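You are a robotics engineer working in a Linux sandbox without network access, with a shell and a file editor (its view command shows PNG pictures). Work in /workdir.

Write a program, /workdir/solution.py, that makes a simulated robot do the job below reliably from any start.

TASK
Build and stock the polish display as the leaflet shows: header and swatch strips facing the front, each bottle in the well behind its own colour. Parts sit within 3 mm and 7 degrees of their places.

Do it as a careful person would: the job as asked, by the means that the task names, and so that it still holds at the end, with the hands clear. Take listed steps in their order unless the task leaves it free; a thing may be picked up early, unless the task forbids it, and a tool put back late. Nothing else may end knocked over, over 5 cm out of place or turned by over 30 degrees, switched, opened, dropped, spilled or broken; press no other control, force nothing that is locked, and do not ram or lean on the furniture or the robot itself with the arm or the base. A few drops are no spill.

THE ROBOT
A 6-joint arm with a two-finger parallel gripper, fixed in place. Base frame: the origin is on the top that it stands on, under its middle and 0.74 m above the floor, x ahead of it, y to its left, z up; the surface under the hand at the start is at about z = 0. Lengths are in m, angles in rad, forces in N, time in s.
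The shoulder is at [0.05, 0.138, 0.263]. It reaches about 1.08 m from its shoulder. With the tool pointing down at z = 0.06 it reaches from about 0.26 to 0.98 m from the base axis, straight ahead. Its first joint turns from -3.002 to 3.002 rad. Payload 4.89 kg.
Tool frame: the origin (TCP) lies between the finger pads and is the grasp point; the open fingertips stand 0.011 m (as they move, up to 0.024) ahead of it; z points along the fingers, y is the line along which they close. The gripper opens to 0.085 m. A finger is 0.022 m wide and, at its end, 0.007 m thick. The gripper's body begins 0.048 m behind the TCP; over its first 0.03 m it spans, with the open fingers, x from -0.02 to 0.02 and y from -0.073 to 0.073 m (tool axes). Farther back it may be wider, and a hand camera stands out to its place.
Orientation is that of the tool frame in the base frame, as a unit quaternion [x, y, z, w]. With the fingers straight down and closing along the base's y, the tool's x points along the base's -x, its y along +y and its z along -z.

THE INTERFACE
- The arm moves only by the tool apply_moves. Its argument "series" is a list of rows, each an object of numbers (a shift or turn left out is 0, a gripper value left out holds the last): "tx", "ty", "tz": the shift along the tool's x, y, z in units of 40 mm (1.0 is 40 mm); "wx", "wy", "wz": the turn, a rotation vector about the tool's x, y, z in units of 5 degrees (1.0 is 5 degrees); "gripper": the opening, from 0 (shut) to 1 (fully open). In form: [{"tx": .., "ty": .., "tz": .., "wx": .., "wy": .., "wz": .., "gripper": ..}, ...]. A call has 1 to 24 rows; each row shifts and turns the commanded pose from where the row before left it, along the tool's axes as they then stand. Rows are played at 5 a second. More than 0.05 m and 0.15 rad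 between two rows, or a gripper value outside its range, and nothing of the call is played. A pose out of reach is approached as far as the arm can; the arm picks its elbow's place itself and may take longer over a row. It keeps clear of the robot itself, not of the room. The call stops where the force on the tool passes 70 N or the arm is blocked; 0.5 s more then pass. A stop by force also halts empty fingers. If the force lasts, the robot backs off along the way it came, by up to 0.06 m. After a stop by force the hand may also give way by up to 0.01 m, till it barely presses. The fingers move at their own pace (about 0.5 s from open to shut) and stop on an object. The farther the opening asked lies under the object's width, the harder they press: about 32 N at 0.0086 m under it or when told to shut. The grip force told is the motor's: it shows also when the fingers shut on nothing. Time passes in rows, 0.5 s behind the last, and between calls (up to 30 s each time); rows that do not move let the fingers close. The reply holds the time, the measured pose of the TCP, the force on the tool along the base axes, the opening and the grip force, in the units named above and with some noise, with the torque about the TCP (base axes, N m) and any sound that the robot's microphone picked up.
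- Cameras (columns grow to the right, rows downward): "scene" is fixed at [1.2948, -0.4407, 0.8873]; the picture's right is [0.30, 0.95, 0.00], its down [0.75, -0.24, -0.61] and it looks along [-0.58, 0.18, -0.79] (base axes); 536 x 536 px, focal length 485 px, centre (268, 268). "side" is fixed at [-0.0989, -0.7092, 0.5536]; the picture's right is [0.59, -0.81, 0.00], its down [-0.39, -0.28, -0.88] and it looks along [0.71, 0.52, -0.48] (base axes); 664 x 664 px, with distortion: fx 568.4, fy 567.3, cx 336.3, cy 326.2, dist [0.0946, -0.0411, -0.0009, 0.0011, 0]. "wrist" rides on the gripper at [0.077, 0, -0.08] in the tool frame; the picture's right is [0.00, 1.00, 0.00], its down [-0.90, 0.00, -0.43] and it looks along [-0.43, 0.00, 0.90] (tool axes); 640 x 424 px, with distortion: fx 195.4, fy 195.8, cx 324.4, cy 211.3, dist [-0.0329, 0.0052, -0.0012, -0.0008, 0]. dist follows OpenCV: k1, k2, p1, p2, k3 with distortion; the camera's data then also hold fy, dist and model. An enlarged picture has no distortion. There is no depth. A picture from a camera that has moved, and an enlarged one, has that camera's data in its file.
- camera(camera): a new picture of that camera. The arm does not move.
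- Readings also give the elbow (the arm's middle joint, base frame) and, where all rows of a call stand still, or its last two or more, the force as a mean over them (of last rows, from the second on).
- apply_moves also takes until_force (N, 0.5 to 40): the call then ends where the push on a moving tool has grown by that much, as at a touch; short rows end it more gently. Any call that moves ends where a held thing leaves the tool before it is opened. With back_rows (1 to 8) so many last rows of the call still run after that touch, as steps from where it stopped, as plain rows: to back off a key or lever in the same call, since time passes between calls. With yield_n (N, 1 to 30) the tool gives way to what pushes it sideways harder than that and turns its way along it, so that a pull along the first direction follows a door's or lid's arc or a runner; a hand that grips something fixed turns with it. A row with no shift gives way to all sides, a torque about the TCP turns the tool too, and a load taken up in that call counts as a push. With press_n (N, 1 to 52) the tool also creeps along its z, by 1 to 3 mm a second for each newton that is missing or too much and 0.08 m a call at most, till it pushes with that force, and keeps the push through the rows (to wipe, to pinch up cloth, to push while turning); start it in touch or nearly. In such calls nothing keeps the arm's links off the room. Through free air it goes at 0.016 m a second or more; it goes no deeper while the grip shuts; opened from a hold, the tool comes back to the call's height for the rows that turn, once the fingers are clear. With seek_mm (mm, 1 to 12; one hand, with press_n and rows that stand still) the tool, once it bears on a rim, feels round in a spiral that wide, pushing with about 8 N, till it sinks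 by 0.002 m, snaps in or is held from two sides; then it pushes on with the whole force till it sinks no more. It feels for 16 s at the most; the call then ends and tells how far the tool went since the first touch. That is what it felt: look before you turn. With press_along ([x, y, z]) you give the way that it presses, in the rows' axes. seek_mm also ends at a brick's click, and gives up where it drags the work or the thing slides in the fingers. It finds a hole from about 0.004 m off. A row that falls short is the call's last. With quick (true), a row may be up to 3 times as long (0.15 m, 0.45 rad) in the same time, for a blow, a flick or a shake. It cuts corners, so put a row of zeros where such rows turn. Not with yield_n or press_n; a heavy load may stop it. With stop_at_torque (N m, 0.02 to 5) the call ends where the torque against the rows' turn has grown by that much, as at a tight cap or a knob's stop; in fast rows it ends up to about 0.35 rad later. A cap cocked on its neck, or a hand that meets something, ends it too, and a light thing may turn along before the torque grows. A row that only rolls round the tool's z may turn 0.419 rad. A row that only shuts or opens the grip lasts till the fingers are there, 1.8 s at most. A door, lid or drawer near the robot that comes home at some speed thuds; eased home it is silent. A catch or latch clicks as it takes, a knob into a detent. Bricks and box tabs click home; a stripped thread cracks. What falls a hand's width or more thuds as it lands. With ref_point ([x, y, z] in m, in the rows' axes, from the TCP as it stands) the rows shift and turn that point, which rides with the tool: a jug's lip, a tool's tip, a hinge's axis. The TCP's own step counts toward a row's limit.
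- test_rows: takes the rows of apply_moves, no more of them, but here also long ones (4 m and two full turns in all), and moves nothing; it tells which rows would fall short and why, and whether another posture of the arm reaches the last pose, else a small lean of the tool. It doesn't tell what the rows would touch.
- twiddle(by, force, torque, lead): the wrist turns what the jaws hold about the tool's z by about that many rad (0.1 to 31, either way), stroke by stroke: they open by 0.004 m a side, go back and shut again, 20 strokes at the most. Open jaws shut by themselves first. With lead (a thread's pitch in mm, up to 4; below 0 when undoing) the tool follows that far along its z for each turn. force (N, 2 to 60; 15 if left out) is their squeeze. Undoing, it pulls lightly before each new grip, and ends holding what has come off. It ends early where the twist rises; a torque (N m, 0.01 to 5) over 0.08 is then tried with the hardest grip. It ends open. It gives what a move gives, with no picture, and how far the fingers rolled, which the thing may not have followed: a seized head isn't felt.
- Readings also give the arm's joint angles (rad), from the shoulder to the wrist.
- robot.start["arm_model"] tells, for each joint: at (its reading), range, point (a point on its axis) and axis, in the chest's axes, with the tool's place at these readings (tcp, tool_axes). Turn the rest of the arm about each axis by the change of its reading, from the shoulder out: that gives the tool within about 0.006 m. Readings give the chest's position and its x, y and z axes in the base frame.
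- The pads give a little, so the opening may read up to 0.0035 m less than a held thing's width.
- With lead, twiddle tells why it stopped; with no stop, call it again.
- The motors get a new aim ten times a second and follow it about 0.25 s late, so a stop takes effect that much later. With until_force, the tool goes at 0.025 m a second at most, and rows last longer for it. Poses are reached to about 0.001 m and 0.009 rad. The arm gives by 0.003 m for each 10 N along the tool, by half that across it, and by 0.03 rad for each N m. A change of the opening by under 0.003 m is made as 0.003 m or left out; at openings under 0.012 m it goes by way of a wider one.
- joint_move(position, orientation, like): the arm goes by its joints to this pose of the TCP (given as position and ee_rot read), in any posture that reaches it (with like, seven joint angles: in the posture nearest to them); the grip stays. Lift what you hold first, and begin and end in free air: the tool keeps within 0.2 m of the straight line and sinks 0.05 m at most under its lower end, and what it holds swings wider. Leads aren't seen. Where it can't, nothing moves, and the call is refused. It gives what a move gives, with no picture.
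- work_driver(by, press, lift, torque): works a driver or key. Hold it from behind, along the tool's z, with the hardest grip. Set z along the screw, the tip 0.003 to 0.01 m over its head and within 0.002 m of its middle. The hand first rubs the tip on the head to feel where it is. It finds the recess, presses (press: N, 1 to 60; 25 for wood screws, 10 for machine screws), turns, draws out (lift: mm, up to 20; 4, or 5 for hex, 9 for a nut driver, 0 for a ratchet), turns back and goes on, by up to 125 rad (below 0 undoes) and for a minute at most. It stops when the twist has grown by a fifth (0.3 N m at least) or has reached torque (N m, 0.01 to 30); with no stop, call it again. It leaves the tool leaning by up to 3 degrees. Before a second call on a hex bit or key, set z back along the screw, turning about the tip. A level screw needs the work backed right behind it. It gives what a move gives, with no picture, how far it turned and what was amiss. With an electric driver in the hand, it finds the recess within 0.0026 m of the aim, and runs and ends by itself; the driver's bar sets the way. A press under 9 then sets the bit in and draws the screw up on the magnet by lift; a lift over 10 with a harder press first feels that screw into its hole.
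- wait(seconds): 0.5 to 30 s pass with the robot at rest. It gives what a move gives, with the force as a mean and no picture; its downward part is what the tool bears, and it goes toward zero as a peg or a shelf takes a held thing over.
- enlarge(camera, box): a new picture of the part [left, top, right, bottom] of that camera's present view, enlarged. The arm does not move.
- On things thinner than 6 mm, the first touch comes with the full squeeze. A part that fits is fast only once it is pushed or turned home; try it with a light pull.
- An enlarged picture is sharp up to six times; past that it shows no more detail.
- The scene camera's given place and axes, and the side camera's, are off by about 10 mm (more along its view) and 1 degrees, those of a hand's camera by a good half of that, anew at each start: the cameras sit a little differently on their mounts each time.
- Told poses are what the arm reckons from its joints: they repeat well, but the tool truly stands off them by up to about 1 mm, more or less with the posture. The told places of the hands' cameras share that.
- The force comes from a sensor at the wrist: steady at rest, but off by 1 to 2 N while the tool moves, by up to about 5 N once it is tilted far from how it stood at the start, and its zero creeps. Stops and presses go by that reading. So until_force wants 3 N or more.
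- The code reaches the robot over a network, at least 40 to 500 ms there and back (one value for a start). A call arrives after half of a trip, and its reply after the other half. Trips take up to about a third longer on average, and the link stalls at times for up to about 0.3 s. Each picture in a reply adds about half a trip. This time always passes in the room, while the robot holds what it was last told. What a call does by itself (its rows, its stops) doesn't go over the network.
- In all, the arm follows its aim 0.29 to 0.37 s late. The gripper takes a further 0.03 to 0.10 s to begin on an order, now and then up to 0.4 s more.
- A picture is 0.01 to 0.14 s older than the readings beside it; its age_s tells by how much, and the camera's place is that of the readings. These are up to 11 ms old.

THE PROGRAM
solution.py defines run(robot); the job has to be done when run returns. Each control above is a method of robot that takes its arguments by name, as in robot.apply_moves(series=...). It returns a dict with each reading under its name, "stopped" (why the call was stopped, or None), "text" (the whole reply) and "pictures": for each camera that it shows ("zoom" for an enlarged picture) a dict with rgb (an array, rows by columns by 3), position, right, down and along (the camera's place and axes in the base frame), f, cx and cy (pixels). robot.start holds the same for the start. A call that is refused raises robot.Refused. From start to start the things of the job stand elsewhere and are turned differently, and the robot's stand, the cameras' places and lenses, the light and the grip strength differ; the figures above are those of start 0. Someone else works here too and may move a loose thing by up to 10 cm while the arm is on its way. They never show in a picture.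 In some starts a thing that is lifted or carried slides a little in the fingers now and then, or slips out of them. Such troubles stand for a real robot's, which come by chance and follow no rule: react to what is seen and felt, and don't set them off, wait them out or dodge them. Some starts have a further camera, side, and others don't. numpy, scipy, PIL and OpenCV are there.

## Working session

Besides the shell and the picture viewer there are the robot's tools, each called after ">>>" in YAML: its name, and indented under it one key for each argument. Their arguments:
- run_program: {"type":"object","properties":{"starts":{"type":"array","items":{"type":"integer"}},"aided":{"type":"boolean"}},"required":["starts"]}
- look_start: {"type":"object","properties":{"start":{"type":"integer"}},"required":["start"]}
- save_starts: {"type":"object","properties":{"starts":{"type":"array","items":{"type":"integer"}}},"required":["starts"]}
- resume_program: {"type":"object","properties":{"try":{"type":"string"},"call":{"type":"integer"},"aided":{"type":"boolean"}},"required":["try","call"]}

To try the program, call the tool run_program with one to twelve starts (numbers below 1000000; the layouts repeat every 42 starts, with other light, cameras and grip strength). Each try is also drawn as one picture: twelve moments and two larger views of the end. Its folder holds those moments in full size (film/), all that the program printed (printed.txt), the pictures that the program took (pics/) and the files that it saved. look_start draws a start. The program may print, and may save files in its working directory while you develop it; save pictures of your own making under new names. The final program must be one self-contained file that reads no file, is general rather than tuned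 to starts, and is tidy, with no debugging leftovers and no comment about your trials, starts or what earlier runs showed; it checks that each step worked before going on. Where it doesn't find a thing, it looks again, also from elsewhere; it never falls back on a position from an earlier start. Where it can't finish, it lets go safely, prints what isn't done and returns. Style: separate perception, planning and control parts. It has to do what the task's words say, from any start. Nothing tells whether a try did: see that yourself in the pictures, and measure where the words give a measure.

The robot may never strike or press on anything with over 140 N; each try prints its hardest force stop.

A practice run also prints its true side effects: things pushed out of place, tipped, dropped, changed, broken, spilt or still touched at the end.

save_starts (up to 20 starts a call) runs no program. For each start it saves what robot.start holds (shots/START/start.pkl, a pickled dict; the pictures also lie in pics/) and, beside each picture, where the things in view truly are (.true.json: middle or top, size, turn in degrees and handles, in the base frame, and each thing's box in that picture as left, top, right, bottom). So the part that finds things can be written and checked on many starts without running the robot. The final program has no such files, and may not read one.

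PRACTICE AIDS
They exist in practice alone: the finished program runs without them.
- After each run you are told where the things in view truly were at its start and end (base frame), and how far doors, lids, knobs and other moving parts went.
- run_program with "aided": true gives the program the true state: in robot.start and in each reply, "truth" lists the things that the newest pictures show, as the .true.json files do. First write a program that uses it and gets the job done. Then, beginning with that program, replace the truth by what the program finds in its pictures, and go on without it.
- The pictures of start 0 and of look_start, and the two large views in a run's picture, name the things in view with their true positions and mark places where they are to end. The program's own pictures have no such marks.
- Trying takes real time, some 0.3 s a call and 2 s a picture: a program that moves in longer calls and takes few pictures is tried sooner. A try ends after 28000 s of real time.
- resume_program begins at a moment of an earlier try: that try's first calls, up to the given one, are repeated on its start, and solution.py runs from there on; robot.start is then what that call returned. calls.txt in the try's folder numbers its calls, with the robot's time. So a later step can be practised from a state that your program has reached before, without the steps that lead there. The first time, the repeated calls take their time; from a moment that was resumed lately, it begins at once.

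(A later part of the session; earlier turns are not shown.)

>>> run_program:
  starts: [0]
  aided: true

```text
start 0: the program ran to its end; ended at 3 s after 12 calls; force stops 0; side effects: none; picture: runs/003_start0/film.png
truly, at the start (base frame, m): display base middle [0.625, -0.099, 0.01], turned 8.0 degrees; stepped side middle [0.914, -0.127, 0.061], turned 4.0 degrees; display tier middle [0.977, -0.327, 0.023], turned 4.0 degrees; stepped side middle [1.017, -0.174, 0.061], turned 4.0 degrees; display tier middle [0.972, -0.244, 0.023], turned 4.0 degrees; header panel middle [0.96, -0.071, 0.065], turned 4.0 degrees; red lacquer bottle middle [0.212, -0.064, 0.042], turned 1.0 degrees; pink lacquer bottle middle [0.362, -0.079, 0.042], turned 131.0 degrees; orange lacquer bottle middle [0.296, -0.278, 0.042], turned 1.0 degrees; yellow lacquer bottle middle [0.216, -0.208, 0.042], turned 1.0 degrees; cream swatch strip middle [0.633, -0.254, 0.017], turned -1.0 degrees; purple lacquer bottle middle [0.374, -0.276, 0.042], turned 1.0 degrees; blue lacquer bottle middle [0.294, -0.206, 0.042], turned 1.0 degrees; teal lacquer bottle middle [0.214, -0.136, 0.042], turned 1.0 degrees; green lacquer bottle middle [0.292, -0.134, 0.042], turned 1.0 degrees; silver swatch strip middle [0.631, -0.322, 0.017], turned -1.0 degrees
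truly, at the end (base frame, m): display base middle [0.625, -0.099, 0.01], turned 8.0 degrees; stepped side middle [0.914, -0.127, 0.061], turned 4.0 degrees; display tier middle [0.977, -0.327, 0.023], turned 4.0 degrees; stepped side middle [1.017, -0.174, 0.061], turned 4.0 degrees; display tier middle [0.972, -0.244, 0.023], turned 4.0 degrees; header panel middle [0.96, -0.071, 0.065], turned 4.0 degrees; red lacquer bottle middle [0.212, -0.064, 0.042], turned 1.0 degrees; pink lacquer bottle middle [0.362, -0.079, 0.042], turned 131.0 degrees; orange lacquer bottle middle [0.296, -0.278, 0.042], turned 1.0 degrees; yellow lacquer bottle middle [0.216, -0.208, 0.042], turned 1.0 degrees; cream swatch strip middle [0.633, -0.254, 0.017], turned -1.0 degrees; purple lacquer bottle middle [0.374, -0.276, 0.042], turned 1.0 degrees; blue lacquer bottle middle [0.294, -0.206, 0.042], turned 1.0 degrees; teal lacquer bottle middle [0.214, -0.136, 0.042], turned 1.0 degrees; green lacquer bottle middle [0.292, -0.134, 0.042], turned 1.0 degrees; silver swatch strip middle [0.631, -0.322, 0.017], turned -1.0 degrees
 -0.8777]), 'along': array([ 0.7077,  0.5192, -0.4791]), 'f': 3439.1, 'cx': 1239.6, 'cy': 519.8, 'age_s': 0.015} (664, 664, 3)
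6.05 times; it has an f, cx and cy of its own {'position': array([-0.0989, -0.7092,  0.5536]), 'right': array([ 0.5916, -0.8063,  0.    ]), 'down': array([-0.3863, -0.2834, -0.8777]), 'along': array([ 0.7077,  0.5192, -0.4791]), 'f': 3439.1, 'cx': 791.8, 'cy': 671.2, 'age_s': 0.029} (664, 664, 3)
5.55 times; it has an f, cx and cy of its own {'position': array([-0.0989, -0.7092,  0.5536]), 'right': array([ 0.5916, -0.8063,  0.    ]), 'down': array([-0.3863, -0.2834, -0.8777]), 'along': array([ 0.7077,  0.5192, -0.4791]), 'f': 3154.2, 'cx': -19.8, 'cy': 698.1, 'age_s': 0.032} (664, 664, 3)
5.53 times; it has an f, cx and cy of its own {'position': array([-0.0989, -0.7092,  0.5536]), 'right': array([ 0.5916, -0.8063,  0.    ]), 'down': array([-0.3863, -0.2834, -0.8777]), 'along': array([ 0.7077,  0.5192, -0.4791]), 'f': 3145.8, 'cx': 63.6, 'cy': 145.0, 'age_s': 0.023} (664, 664, 3)
4.76 times; it has an f, cx and cy of its own {'position': array([-0.0989, -0.7092,  0.5536]), 'right': array([ 0.5916, -0.8063,  0.    ]), 'down': array([-0.3863, -0.2834, -0.8777]), 'along': array([ 0.7077,  0.5192, -0.4791]), 'f': 2702.8, 'cx': 527.4, 'cy': 266.1, 'age_s': 0.037} (664, 664, 3)
3.25 times; it has an f, cx and cy of its own {'position': array([ 1.2948, -0.4407,  0.8873]), 'right': array([0.3003, 0.9539, 0.    ]), 'down': array([ 0.7539, -0.2373, -0.6126]), 'along': array([-0.5843,  0.1839, -0.7904]), 'f': 1574.4, 'cx': 147.8, 'cy': -185.2, 'age_s': 0.035} (536, 536, 3)
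3.35 times; it has an f, cx and cy of its own {'position': array([ 1.2948, -0.4407,  0.8873]), 'right': array([0.3003, 0.9539, 0.    ]), 'down': array([ 0.7539, -0.2373, -0.6126]), 'along': array([-0.5843,  0.1839, -0.7904]), 'f': 1623.6, 'cx': -157.4, 'cy': -56.9, 'age_s': 0.016} (536, 536, 3)
3.97 times; it has an f, cx and cy of its own {'position': array([ 1.2948, -0.4407,  0.8873]), 'right': array([0.3003, 0.9539, 0.    ]), 'down': array([ 0.7539, -0.2373, -0.6126]), 'along': array([-0.5843,  0.1839, -0.7904]), 'f': 1924.3, 'cx': 51.6, 'cy': 339.5, 'age_s': 0.043} (536, 536, 3)
5.36 times; it has an f, cx and cy of its own {'position': array([ 1.2948, -0.4407,  0.8873]), 'right': array([0.3003, 0.9539, 0.    ]), 'down': array([ 0.7539, -0.2373, -0.6126]), 'along': array([-0.5843,  0.1839, -0.7904]), 'f': 2597.8, 'cx': -680.7, 'cy': 364.5, 'age_s': 0.043} (536, 536, 3)
```

```bash
cd /workdir; ls runs/003_start0 runs/003_start0/pics; head -c 1500 runs/003_start0/printed.txt; cat > mont.py <<'E'
import sys
from PIL import Image
def mont(files,cols,out='/tmp/m.png',scale=1):
    ims=[Image.open(f).convert('RGB') for f in files]
    if scale!=1: ims=[i.resize((int(i.width*scale),int(i.height*scale)),Image.LANCZOS) for i in ims]
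    W=max(i.width for i in ims);H=max(i.height for i in ims)
    rows=(len(ims)+cols-1)//cols
    o=Image.new('RGB',(W*cols,H*rows))
    for k,i in enumerate(ims): o.paste(i,((k%cols)*W,(k//cols)*H))
    o.save(out)
if __name__=='__main__':
    mont(sys.argv[4:],int(sys.argv[2]),sys.argv[1],float(sys.argv[3]))
E
python3 mont.py /tmp/m.png 3 1 $(ls runs/003_start0/pics/*zoom*.png | head -6); python3 mont.py /tmp/m2.png 3 1 $(ls runs/003_start0/pics/*zoom*.png | tail -6)
```

```text
runs/003_start0:
calls.txt
film
film.png
pics
printed.txt
solution.py

runs/003_start0/pics:
000_scene.json
000_scene.png
000_side.json
000_side.png
000_wrist.json
000_wrist.png
001_zoom.json
001_zoom.png
002_zoom.json
002_zoom.png
003_zoom.json
003_zoom.png
004_zoom.json
004_zoom.png
005_zoom.json
005_zoom.png
006_zoom.json
006_zoom.png
007_zoom.json
007_zoom.png
008_zoom.json
008_zoom.png
009_zoom.json
009_zoom.png
010_zoom.json
010_zoom.png
011_zoom.json
011_zoom.png
012_zoom.json
012_zoom.png
['Refused', 'start']
[{'name': 'display base', 'centre': [0.625, -0.099, 0.01], 'size': [0.256, 0.2, 0.02], 'yaw': 8.0, 'tilt': 0, 'foot_top_z': [0.0, 0.02]}, {'name': 'stepped side', 'centre': [0.914, -0.127, 0.061], 'size': [0.13, 0.008, 0.114], 'yaw': 4.0, 'tilt': 0, 'foot_top_z': [0.004, 0.118]}, {'name': 'display tier', 'centre': [0.977, -0.327, 0.023], 'size': [0.246, 0.053, 0.014], 'yaw': 4.0, 'tilt': 0, 'foot_top_z': [0.016, 0.03]}, {'name': 'stepped side', 'centre': [1.017, -0.174, 0.061], 'size': [0.13, 0.008, 0.114], 'yaw': 4.0, 'tilt': 0, 'foot_top_z': [0.004, 0.118]}, {'name': 'display tier', 'centre': [0.972, -0.244, 0.023], 'size': [0.246, 0.053, 0.014], 'yaw': 4.0, 'tilt': 0, 'foot_top_z': [0.016, 0.03]}, {'name': 'header panel', 'centre': [0.96, -0.071, 0.065], 'size': [0.25, 0.004, 0.122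], 'yaw': 4.0, 'tilt': 0, 'foot_top_z': [0.004, 0.126]}, {'name': 'red lacquer bottle', 'centre': [0.212, -0.064, 0.042], 'size': [0.027, 0.027, 0.076], 'yaw': 1.0, 'tilt': 0, 'foot_top_z': [0.004, 0.08]}, {'name': 'pink lacquer bottle', 'centre': [0.362, -0.079, 0.042], 'size': [0.027, 0.027, 0.076], 'yaw': 131.0, 'tilt': 0, 'foot_top_z': [0.004, 0.08]}, {'name': 'orange lacquer bottle', 'centre': [0.296, -0.278, 0.042], 'size': [0.027, 0.027, 0.076], 'yaw': 1.0, 'tilt': 0, 'foot_top_z': [0.004, 0.08]}, {'name': 'yellow lacquer bottle', 'centre': [0.216, -0.208, 0.042], 'size': [0.027, 0.027, 0.076], 'yaw': 1.0, 'tilt': 0, 'foot_top_z': [0.004, 0.08]}, {'name': 'cream swatch
```

View /tmp/m.png

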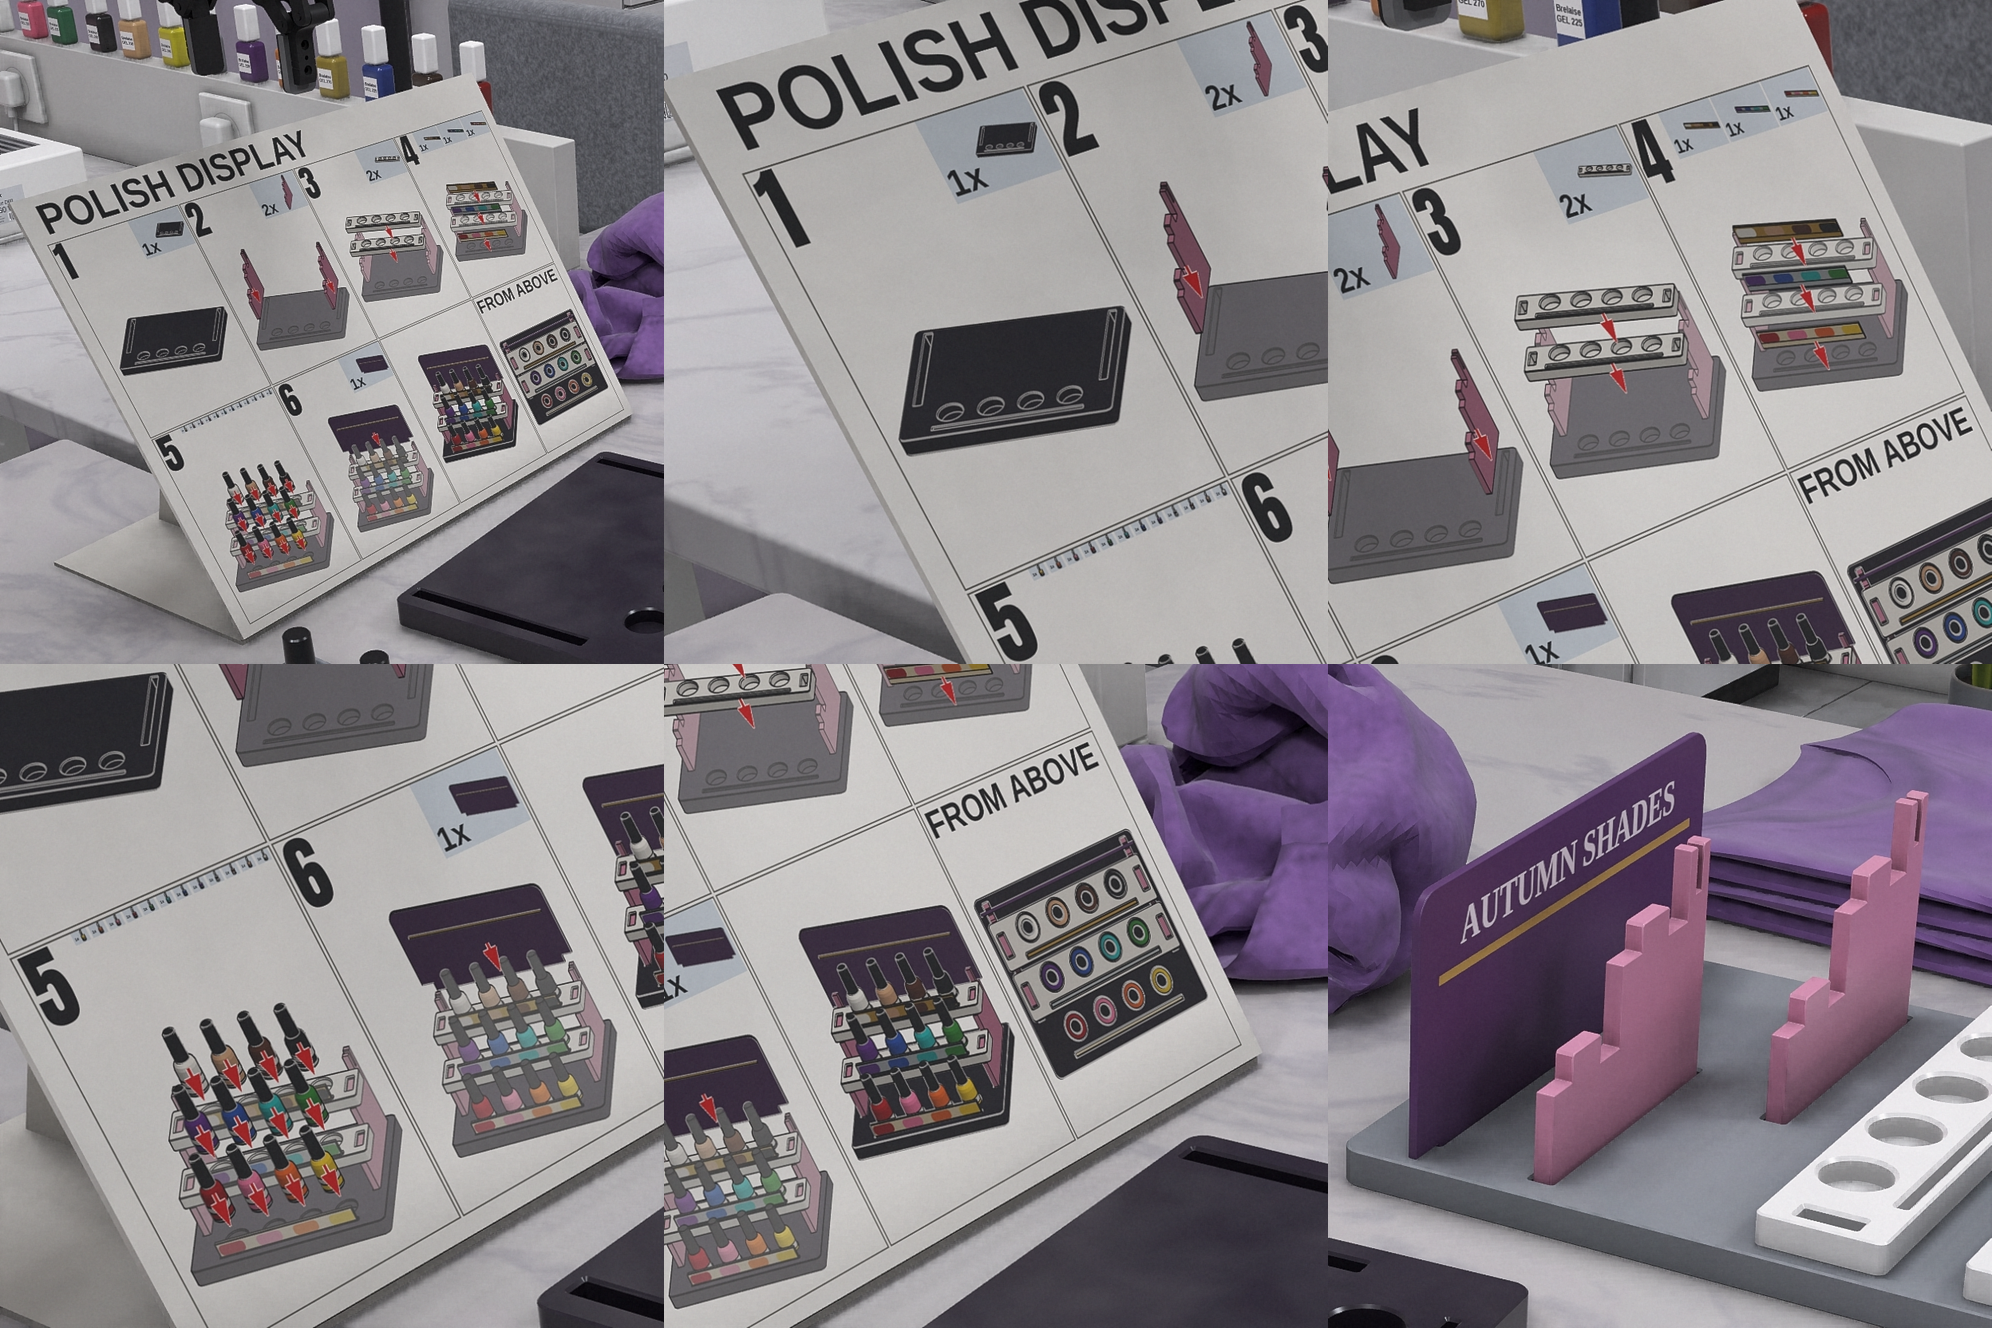

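View /tmp/m2.png

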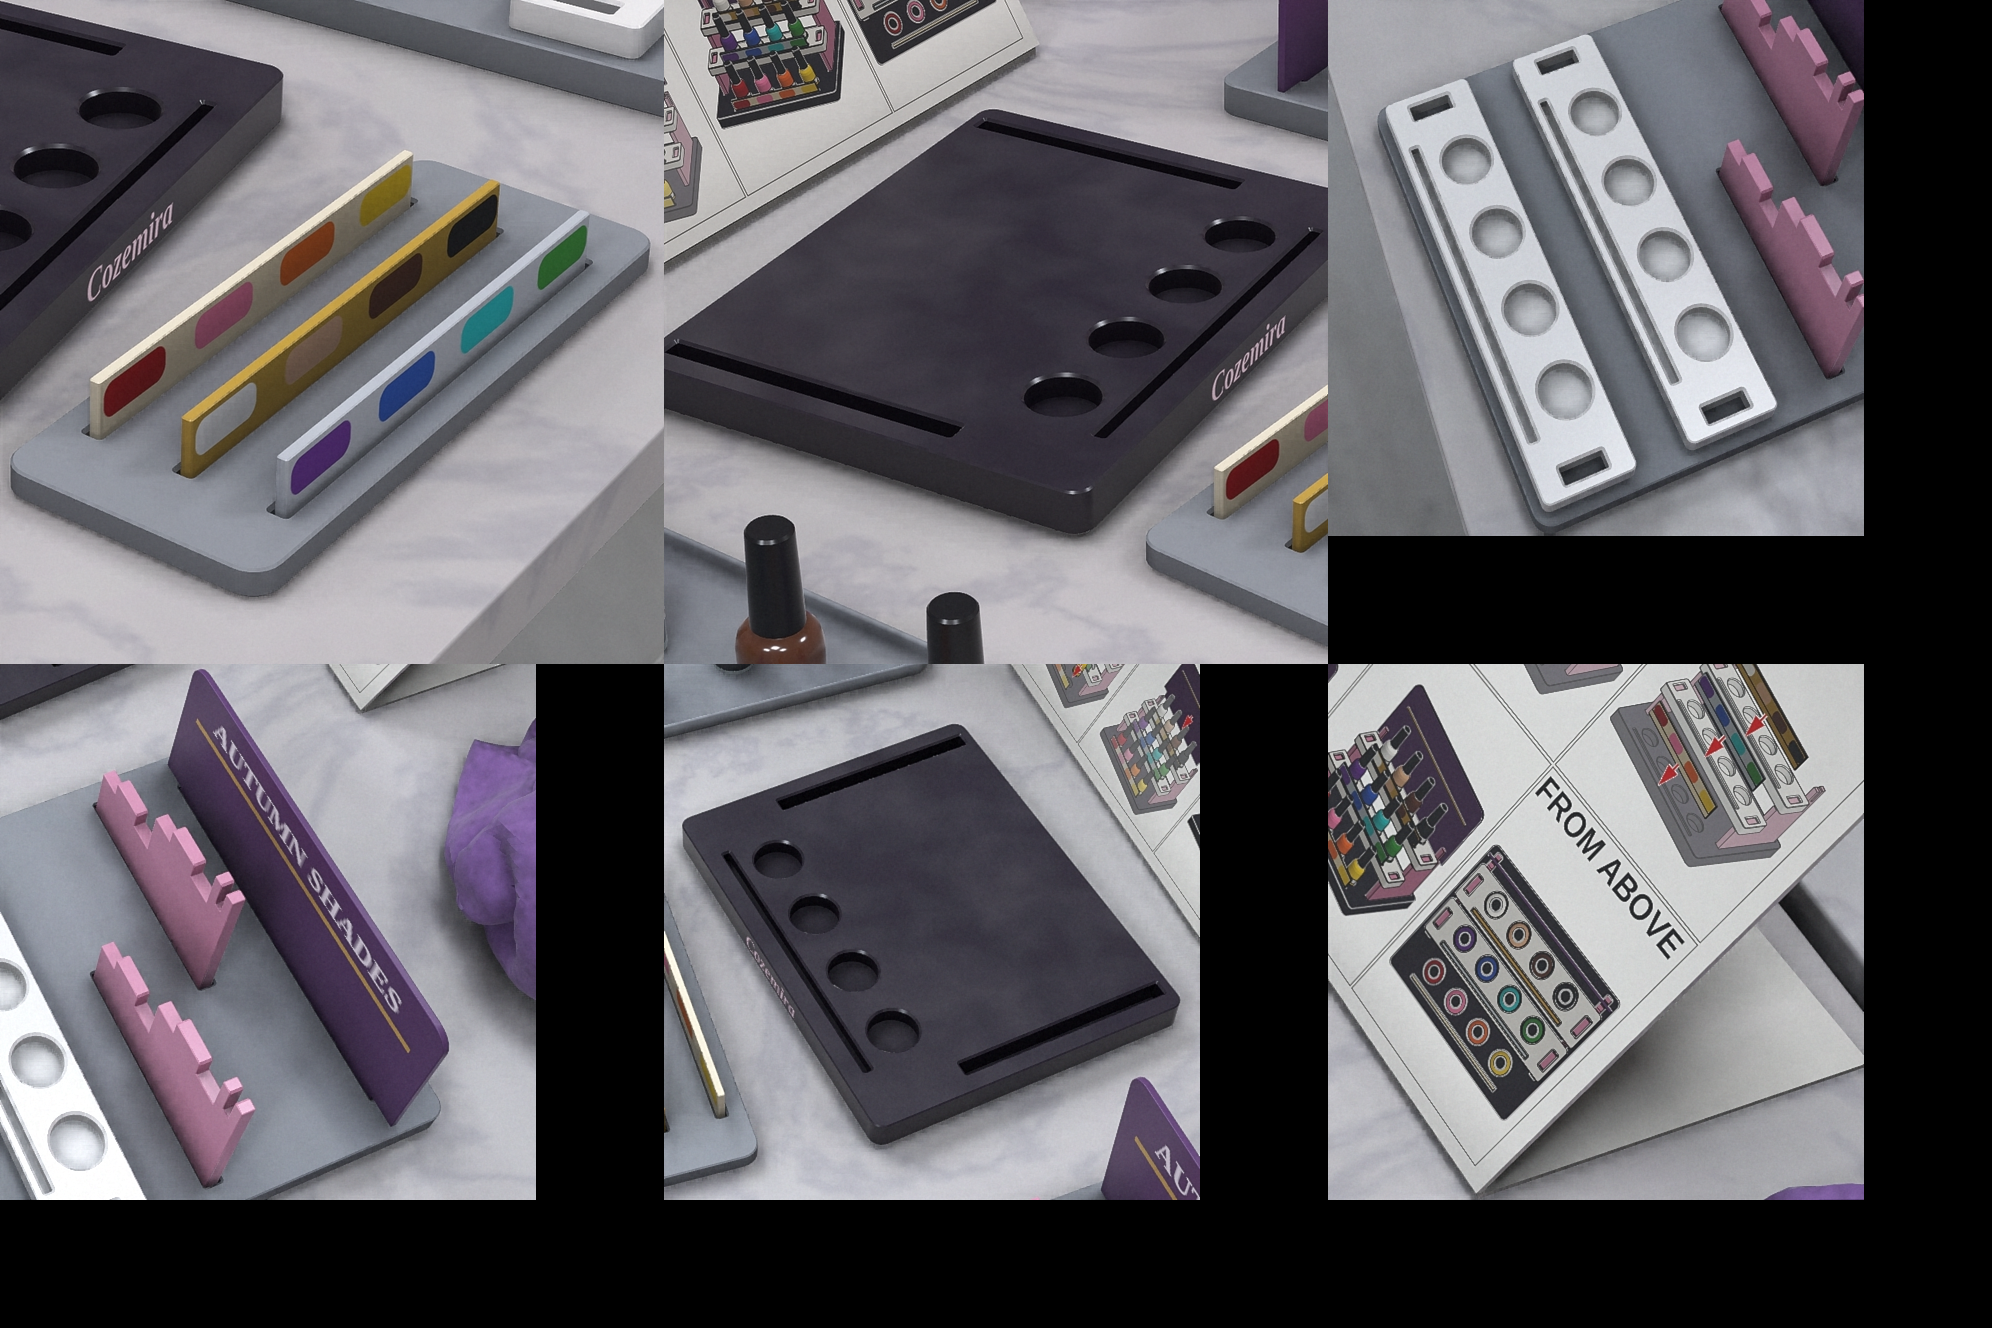

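```bash
cd /workdir; cat > crop.py <<'E'
import pickle,numpy as np,cv2,os,json,glob
def truth(i):
    T={}
    for f in glob.glob(f'shots/{i}/pics/*.true.json'):
        for t in json.load(open(f))['things']:
            T[(t['name'],tuple(t['centre']))]=t
    return list(T.values())
def proj(p,P):
    d=np.asarray(P)-p['position']
    z=d@p['along']
    return np.stack([p['cx']+p['f']*(d@p['right'])/z,p['cy']+p['f']*(d@p['down'])/z],-1)
if __name__=='__main__':
  ims=[]
  rows=[]
  for i in range(42):
    if not os.path.exists(f'shots/{i}'): continue
    s=pickle.load(open(f'shots/{i}/start.pkl','rb'))
    T=truth(i)
    b=[t for t in T if t['name']=='display base'][0]
    c=np.array(b['centre'])
    p=s['pictures']['scene']
    xs=np.arange(-0.55,0.55,0.0022)+c[0]; ys=c[1]+0.35-np.arange(0,0.7,0.0022)
    X,Y=np.meshgrid(xs,ys)
    uv=proj(p,np.stack([X,Y,0*X+0.02],-1)).astype(np.float32)
    im=cv2.remap(p['rgb'],uv[...,0],uv[...,1],cv2.INTER_CUBIC)
    cv2.putText(im,str(i),(5,25),0,0.9,(255,0,0),2)
    ims.append(im)
    print(i,len(T),[ (t['name'].split()[0 if 'display' not in t['name'] else 1],t['centre'][:2],t['yaw']) for t in T if 'bottle' not in t['name']])
  ims.append(ims[0]*0)
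  for k in range(2):
    o=np.vstack([np.hstack(ims[k*20+r*4:k*20+r*4+4]) for r in range(5)])
    cv2.imwrite(f'/tmp/m{k}.png',o[...,::-1])
E
python3 crop.py
```

```text
0 16 [('base', [0.625, -0.099], 8.0), ('stepped', [0.914, -0.127], 4.0), ('tier', [0.977, -0.327], 4.0), ('stepped', [1.017, -0.174], 4.0), ('tier', [0.972, -0.244], 4.0), ('header', [0.96, -0.071], 4.0), ('cream', [0.633, -0.254], -1.0), ('silver', [0.631, -0.322], -1.0)]
1 16 [('base', [0.573, -0.257], -1.0), ('stepped', [0.882, -0.258], -3.0), ('tier', [0.941, -0.481], 12.0), ('stepped', [0.978, -0.317], -3.0), ('tier', [0.924, -0.381], -3.0), ('header', [0.935, -0.209], -3.0), ('cream', [0.573, -0.41], 4.0), ('silver', [0.578, -0.478], 4.0)]
2 16 [('base', [0.652, -0.196], 2.0), ('stepped', [0.908, -0.219], 5.0), ('tier', [0.975, -0.417], 5.0), ('stepped', [1.012, -0.264], 5.0), ('tier', [0.968, -0.335], 5.0), ('header', [0.953, -0.162], 5.0), ('cream', [0.654, -0.353], 1.0), ('silver', [0.656, -0.421], 1.0)]
4 16 [('base', [0.623, -0.196], -3.0), ('stepped', [0.915, -0.219], -3.0), ('tier', [0.956, -0.424], -3.0), ('stepped', [1.012, -0.276], -3.0), ('tier', [0.926, -0.331], -7.0), ('header', [0.967, -0.168], -3.0), ('cream', [0.617, -0.35], -8.0), ('silver', [0.607, -0.417], -8.0)]
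5 16 [('base', [0.629, -0.175], -2.0), ('stepped', [0.9, -0.158], -7.0), ('tier', [0.929, -0.376], -1.0), ('stepped', [0.992, -0.224], -7.0), ('tier', [0.934, -0.284], -7.0), ('header', [0.956, -0.112], -7.0), ('cream', [0.64, -0.309], 0.0), ('silver', [0.64, -0.377], 0.0)]
6 16 [('base', [0.65, -0.201], -4.0), ('stepped', [0.898, -0.213], 6.0), ('tier', [0.97, -0.409], 6.0), ('stepped', [1.003, -0.254], 6.0), ('tier', [0.96, -0.326], 6.0), ('header', [0.942, -0.154], 6.0), ('cream', [0.589, -0.359], 1.0), ('silver', [0.59, -0.427], 1.0)]
7 16 [('base', [0.693, -0.161], 8.0), ('stepped', [0.937, -0.17], 4.0), ('tier', [1.002, -0.369], 4.0), ('stepped', [1.041, -0.216], 4.0), ('tier', [0.996, -0.286], 4.0), ('header', [0.983, -0.114], 4.0), ('cream', [0.69, -0.309], 0.0), ('silver', [0.69, -0.377], 0.0)]
8 16 [('base', [0.57, -0.17], 2.0), ('stepped', [0.83, -0.159], 8.0), ('tier', [0.908, -0.353], 8.0), ('stepped', [0.937, -0.198], 8.0), ('tier', [0.897, -0.271], 8.0), ('header', [0.872, -0.1], 8.0), ('cream', [0.604, -0.305], -1.0), ('silver', [0.603, -0.373], -1.0)]
9 16 [('base', [0.567, -0.26], -173.0), ('stepped', [0.874, -0.254], 1.0), ('tier', [0.927, -0.457], 1.0), ('stepped', [0.974, -0.306], 1.0), ('tier', [0.925, -0.374], 1.0), ('header', [0.923, -0.201], 1.0), ('cream', [0.567, -0.411], 3.0), ('silver', [0.57, -0.479], 3.0)]
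10 16 [('base', [0.636, -0.26], -5.0), ('stepped', [0.897, -0.263], -6.0), ('tier', [0.927, -0.47], -6.0), ('stepped', [0.991, -0.325], -6.0), ('tier', [0.935, -0.387], -6.0), ('header', [0.952, -0.215], -6.0), ('cream', [0.642, -0.409], 4.0), ('silver', [0.647, -0.477], 4.0)]
11 16 [('base', [0.612, -0.155], -2.0), ('stepped', [0.845, -0.164], 4.0), ('tier', [0.909, -0.363], 4.0), ('stepped', [0.949, -0.21], 4.0), ('tier', [0.903, -0.28], 4.0), ('header', [0.891, -0.107], 4.0), ('cream', [0.599, -0.303], 6.0), ('silver', [0.606, -0.37], 6.0)]
12 16 [('base', [0.563, -0.276], 0.0), ('stepped', [0.827, -0.25], 0.0), ('tier', [0.864, -0.48], 6.0), ('stepped', [0.928, -0.303], 0.0), ('tier', [0.878, -0.37], 0.0), ('header', [0.877, -0.197], 0.0), ('cream', [0.59, -0.409], 0.0), ('silver', [0.59, -0.477], 0.0)]
13 16 [('base', [0.639, -0.217], 6.0), ('stepped', [0.9, -0.209], 2.0), ('tier', [0.956, -0.41], 2.0), ('stepped', [1.002, -0.259], 2.0), ('tier', [0.923, -0.343], 2.0), ('header', [0.949, -0.155], 2.0), ('cream', [0.64, -0.359], 0.0), ('silver', [0.64, -0.427], 0.0)]
14 16 [('base', [0.664, -0.213], -6.0), ('stepped', [0.931, -0.22], 6.0), ('tier', [1.002, -0.417], 6.0), ('stepped', [1.036, -0.262], 6.0), ('tier', [0.993, -0.334], 6.0), ('header', [0.976, -0.162], 6.0), ('cream', [0.684, -0.361], -1.0), ('silver', [0.683, -0.429], -1.0)]
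15 16 [('base', [0.493, -0.249], -4.0), ('stepped', [0.735, -0.263], 7.0), ('tier', [0.81, -0.458], 7.0), ('stepped', [0.841, -0.303], 7.0), ('tier', [0.8, -0.376], 7.0), ('header', [0.778, -0.204], 7.0), ('cream', [0.495, -0.404], -1.0), ('silver', [0.494, -0.472], -1.0)]
16 16 [('base', [0.613, -0.247], 8.0), ('stepped', [0.862, -0.251], -2.0), ('tier', [0.831, -0.449], -3.0), ('stepped', [0.96, -0.308], -2.0), ('tier', [0.907, -0.373], -2.0), ('header', [0.915, -0.2], -2.0), ('cream', [0.609, -0.409], -1.0), ('silver', [0.608, -0.477], -1.0)]
17 16 [('base', [0.502, 0.149], 47.0), ('stepped', [0.732, 0.371], 45.0), ('tier', [0.91, 0.262], 45.0), ('stepped', [0.84, 0.404], 45.0), ('tier', [0.852, 0.321], 45.0), ('header', [0.73, 0.444], 45.0), ('cream', [0.645, 0.079], 46.0), ('silver', [0.694, 0.032], 46.0)]
18 16 [('base', [0.584, -0.249], 4.0), ('stepped', [0.876, -0.254], 0.0), ('tier', [0.926, -0.457], 0.0), ('stepped', [0.976, -0.307], 0.0), ('tier', [0.926, -0.374], 0.0), ('header', [0.926, -0.201], 0.0), ('cream', [0.598, -0.406], -2.0), ('silver', [0.596, -0.474], -2.0)]
19 16 [('base', [0.521, 0.159], 55.0), ('stepped', [0.722, 0.347], 52.0), ('tier', [0.913, 0.263], 52.0), ('stepped', [0.825, 0.394], 52.0), ('tier', [0.848, 0.313], 52.0), ('header', [0.711, 0.419], 52.0), ('cream', [0.636, 0.058], 45.0), ('silver', [0.684, 0.009], 45.0)]
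20 16 [('base', [0.58, -0.228], 0.0), ('stepped', [0.871, -0.204], -1.0), ('tier', [0.918, -0.408], -1.0), ('stepped', [0.97, -0.258], -1.0), ('tier', [0.867, -0.321], 177.0), ('header', [0.922, -0.152], -1.0), ('cream', [0.59, -0.359], 0.0), ('silver', [0.59, -0.427], 0.0)]
21 16 [('base', [0.616, -0.195], 5.0), ('stepped', [0.908, -0.2], 0.0), ('tier', [0.914, -0.428], -175.0), ('stepped', [1.008, -0.253], 0.0), ('tier', [0.958, -0.32], 0.0), ('header', [0.958, -0.147], 0.0), ('cream', [0.653, -0.356], -1.0), ('silver', [0.652, -0.424], -1.0)]
22 16 [('base', [0.62, -0.241], 2.0), ('stepped', [0.85, -0.25], 1.0), ('tier', [0.827, -0.479], 16.0), ('stepped', [0.951, -0.301], 1.0), ('tier', [0.903, -0.369], 1.0), ('header', [0.899, -0.196], 1.0), ('cream', [0.595, -0.394], -6.0), ('silver', [0.588, -0.461], -6.0)]
23 16 [('base', [0.606, -0.179], -1.0), ('stepped', [0.868, -0.2], -2.0), ('tier', [0.911, -0.404], -2.0), ('stepped', [0.966, -0.256], -2.0), ('tier', [0.914, -0.321], -2.0), ('header', [0.92, -0.149], -2.0), ('cream', [0.589, -0.349], 5.0), ('silver', [0.594, -0.417], 5.0)]
24 16 [('base', [0.565, -0.201], 8.0), ('stepped', [0.865, -0.202], -5.0), ('tier', [0.896, -0.409], -5.0), ('stepped', [0.96, -0.264], -5.0), ('tier', [0.903, -0.326], -5.0), ('header', [0.92, -0.154], -5.0), ('cream', [0.59, -0.359], 0.0), ('silver', [0.59, -0.427], 0.0)]
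25 16 [('base', [0.553, -0.24], -4.0), ('stepped', [0.826, -0.261], 4.0), ('tier', [0.85, -0.474], 2.0), ('stepped', [0.93, -0.306], 4.0), ('tier', [0.885, -0.377], 4.0), ('header', [0.872, -0.204], 4.0), ('cream', [0.552, -0.399], -10.0), ('silver', [0.541, -0.466], -10.0)]
26 16 [('base', [0.611, -0.262], -5.0), ('stepped', [0.888, -0.267], 0.0), ('tier', [0.939, -0.47], 0.0), ('stepped', [0.988, -0.319], 0.0), ('tier', [0.938, -0.387], 0.0), ('header', [0.937, -0.214], 0.0), ('cream', [0.59, -0.409], 0.0), ('silver', [0.59, -0.477], 0.0)]
27 16 [('base', [0.588, -0.237], 1.0), ('stepped', [0.843, -0.267], 7.0), ('tier', [0.918, -0.462], 7.0), ('stepped', [0.949, -0.307], 7.0), ('tier', [0.908, -0.379], 7.0), ('header', [0.885, -0.208], 7.0), ('cream', [0.567, -0.395], 0.0), ('silver', [0.567, -0.463], 0.0)]
28 16 [('base', [0.603, -0.167], -2.0), ('stepped', [0.868, -0.171], 1.0), ('tier', [0.987, -0.382], -178.0), ('stepped', [0.969, -0.223], 1.0), ('tier', [0.92, -0.291], 1.0), ('header', [0.918, -0.118], 1.0), ('cream', [0.64, -0.309], 0.0), ('silver', [0.64, -0.377], 0.0)]
29 16 [('base', [0.636, -0.198], -175.0), ('stepped', [0.921, -0.206], -5.0), ('tier', [0.983, -0.426], 174.0), ('stepped', [1.015, -0.268], -5.0), ('tier', [0.98, -0.323], 175.0), ('header', [0.975, -0.158], -5.0), ('cream', [0.633, -0.353], 1.0), ('silver', [0.635, -0.421], 1.0)]
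30 16 [('base', [0.62, -0.146], -3.0), ('stepped', [0.861, -0.163], -3.0), ('tier', [0.9, -0.368], -3.0), ('stepped', [0.958, -0.221], -3.0), ('tier', [0.956, -0.291], -176.0), ('header', [0.913, -0.113], -3.0), ('cream', [0.569, -0.286], -1.0), ('silver', [0.567, -0.354], -1.0)]
31 16 [('base', [0.6, -0.251], 9.0), ('stepped', [0.874, -0.25], 0.0), ('tier', [0.838, -0.468], 14.0), ('stepped', [0.974, -0.303], 0.0), ('tier', [0.924, -0.37], 0.0), ('header', [0.924, -0.197], 0.0), ('cream', [0.59, -0.409], 0.0), ('silver', [0.59, -0.477], 0.0)]
32 16 [('base', [0.571, -0.243], 1.0), ('stepped', [0.863, -0.25], -8.0), ('tier', [0.882, -0.459], -8.0), ('stepped', [0.954, -0.318], -8.0), ('tier', [0.919, -0.375], 163.0), ('header', [0.92, -0.205], -8.0), ('cream', [0.574, -0.411], -7.0), ('silver', [0.566, -0.478], -7.0)]
33 16 [('base', [0.691, -0.271], -180.0), ('stepped', [0.929, -0.268], -2.0), ('tier', [0.97, -0.473], -2.0), ('stepped', [1.026, -0.325], -2.0), ('tier', [0.974, -0.39], -2.0), ('header', [0.981, -0.217], -2.0), ('cream', [0.64, -0.408], 1.0), ('silver', [0.642, -0.476], 1.0)]
34 16 [('base', [0.574, -0.26], -1.0), ('stepped', [0.831, -0.257], 11.0), ('tier', [0.92, -0.446], 11.0), ('stepped', [0.94, -0.289], 11.0), ('tier', [0.904, -0.365], 11.0), ('header', [0.87, -0.195], 11.0), ('cream', [0.593, -0.409], -4.0), ('silver', [0.588, -0.477], -4.0)]
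35 16 [('base', [0.559, -0.257], 2.0), ('stepped', [0.873, -0.256], -7.0), ('tier', [0.902, -0.478], -16.0), ('stepped', [0.966, -0.32], -7.0), ('tier', [0.909, -0.381], -7.0), ('header', [0.929, -0.209], -7.0), ('cream', [0.544, -0.404], 4.0), ('silver', [0.549, -0.471], 4.0)]
36 16 [('base', [0.581, -0.252], 9.0), ('stepped', [0.843, -0.255], -4.0), ('tier', [0.88, -0.46], -4.0), ('stepped', [0.94, -0.314], -4.0), ('tier', [0.885, -0.378], -4.0), ('header', [0.897, -0.205], -4.0), ('cream', [0.605, -0.407], -1.0), ('silver', [0.604, -0.475], -1.0)]
37 16 [('base', [0.679, -0.26], 8.0), ('stepped', [0.926, -0.251], 1.0), ('tier', [0.981, -0.476], 9.0), ('stepped', [1.027, -0.303], 1.0), ('tier', [0.977, -0.371], 1.0), ('header', [0.976, -0.198], 1.0), ('cream', [0.64, -0.409], 0.0), ('silver', [0.64, -0.477], 0.0)]
38 16 [('base', [0.643, -0.244], 7.0), ('stepped', [0.908, -0.261], 7.0), ('tier', [0.959, -0.469], 178.0), ('stepped', [1.013, -0.301], 7.0), ('tier', [0.972, -0.374], 7.0), ('header', [0.951, -0.202], 7.0), ('cream', [0.642, -0.41], -9.0), ('silver', [0.631, -0.478], -9.0)]
39 16 [('base', [0.572, -0.256], -1.0), ('stepped', [0.838, -0.249], 6.0), ('tier', [0.918, -0.451], -179.0), ('stepped', [0.943, -0.291], 6.0), ('tier', [0.901, -0.363], 6.0), ('header', [0.882, -0.191], 6.0), ('cream', [0.6, -0.401], 0.0), ('silver', [0.6, -0.469], 0.0)]
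```

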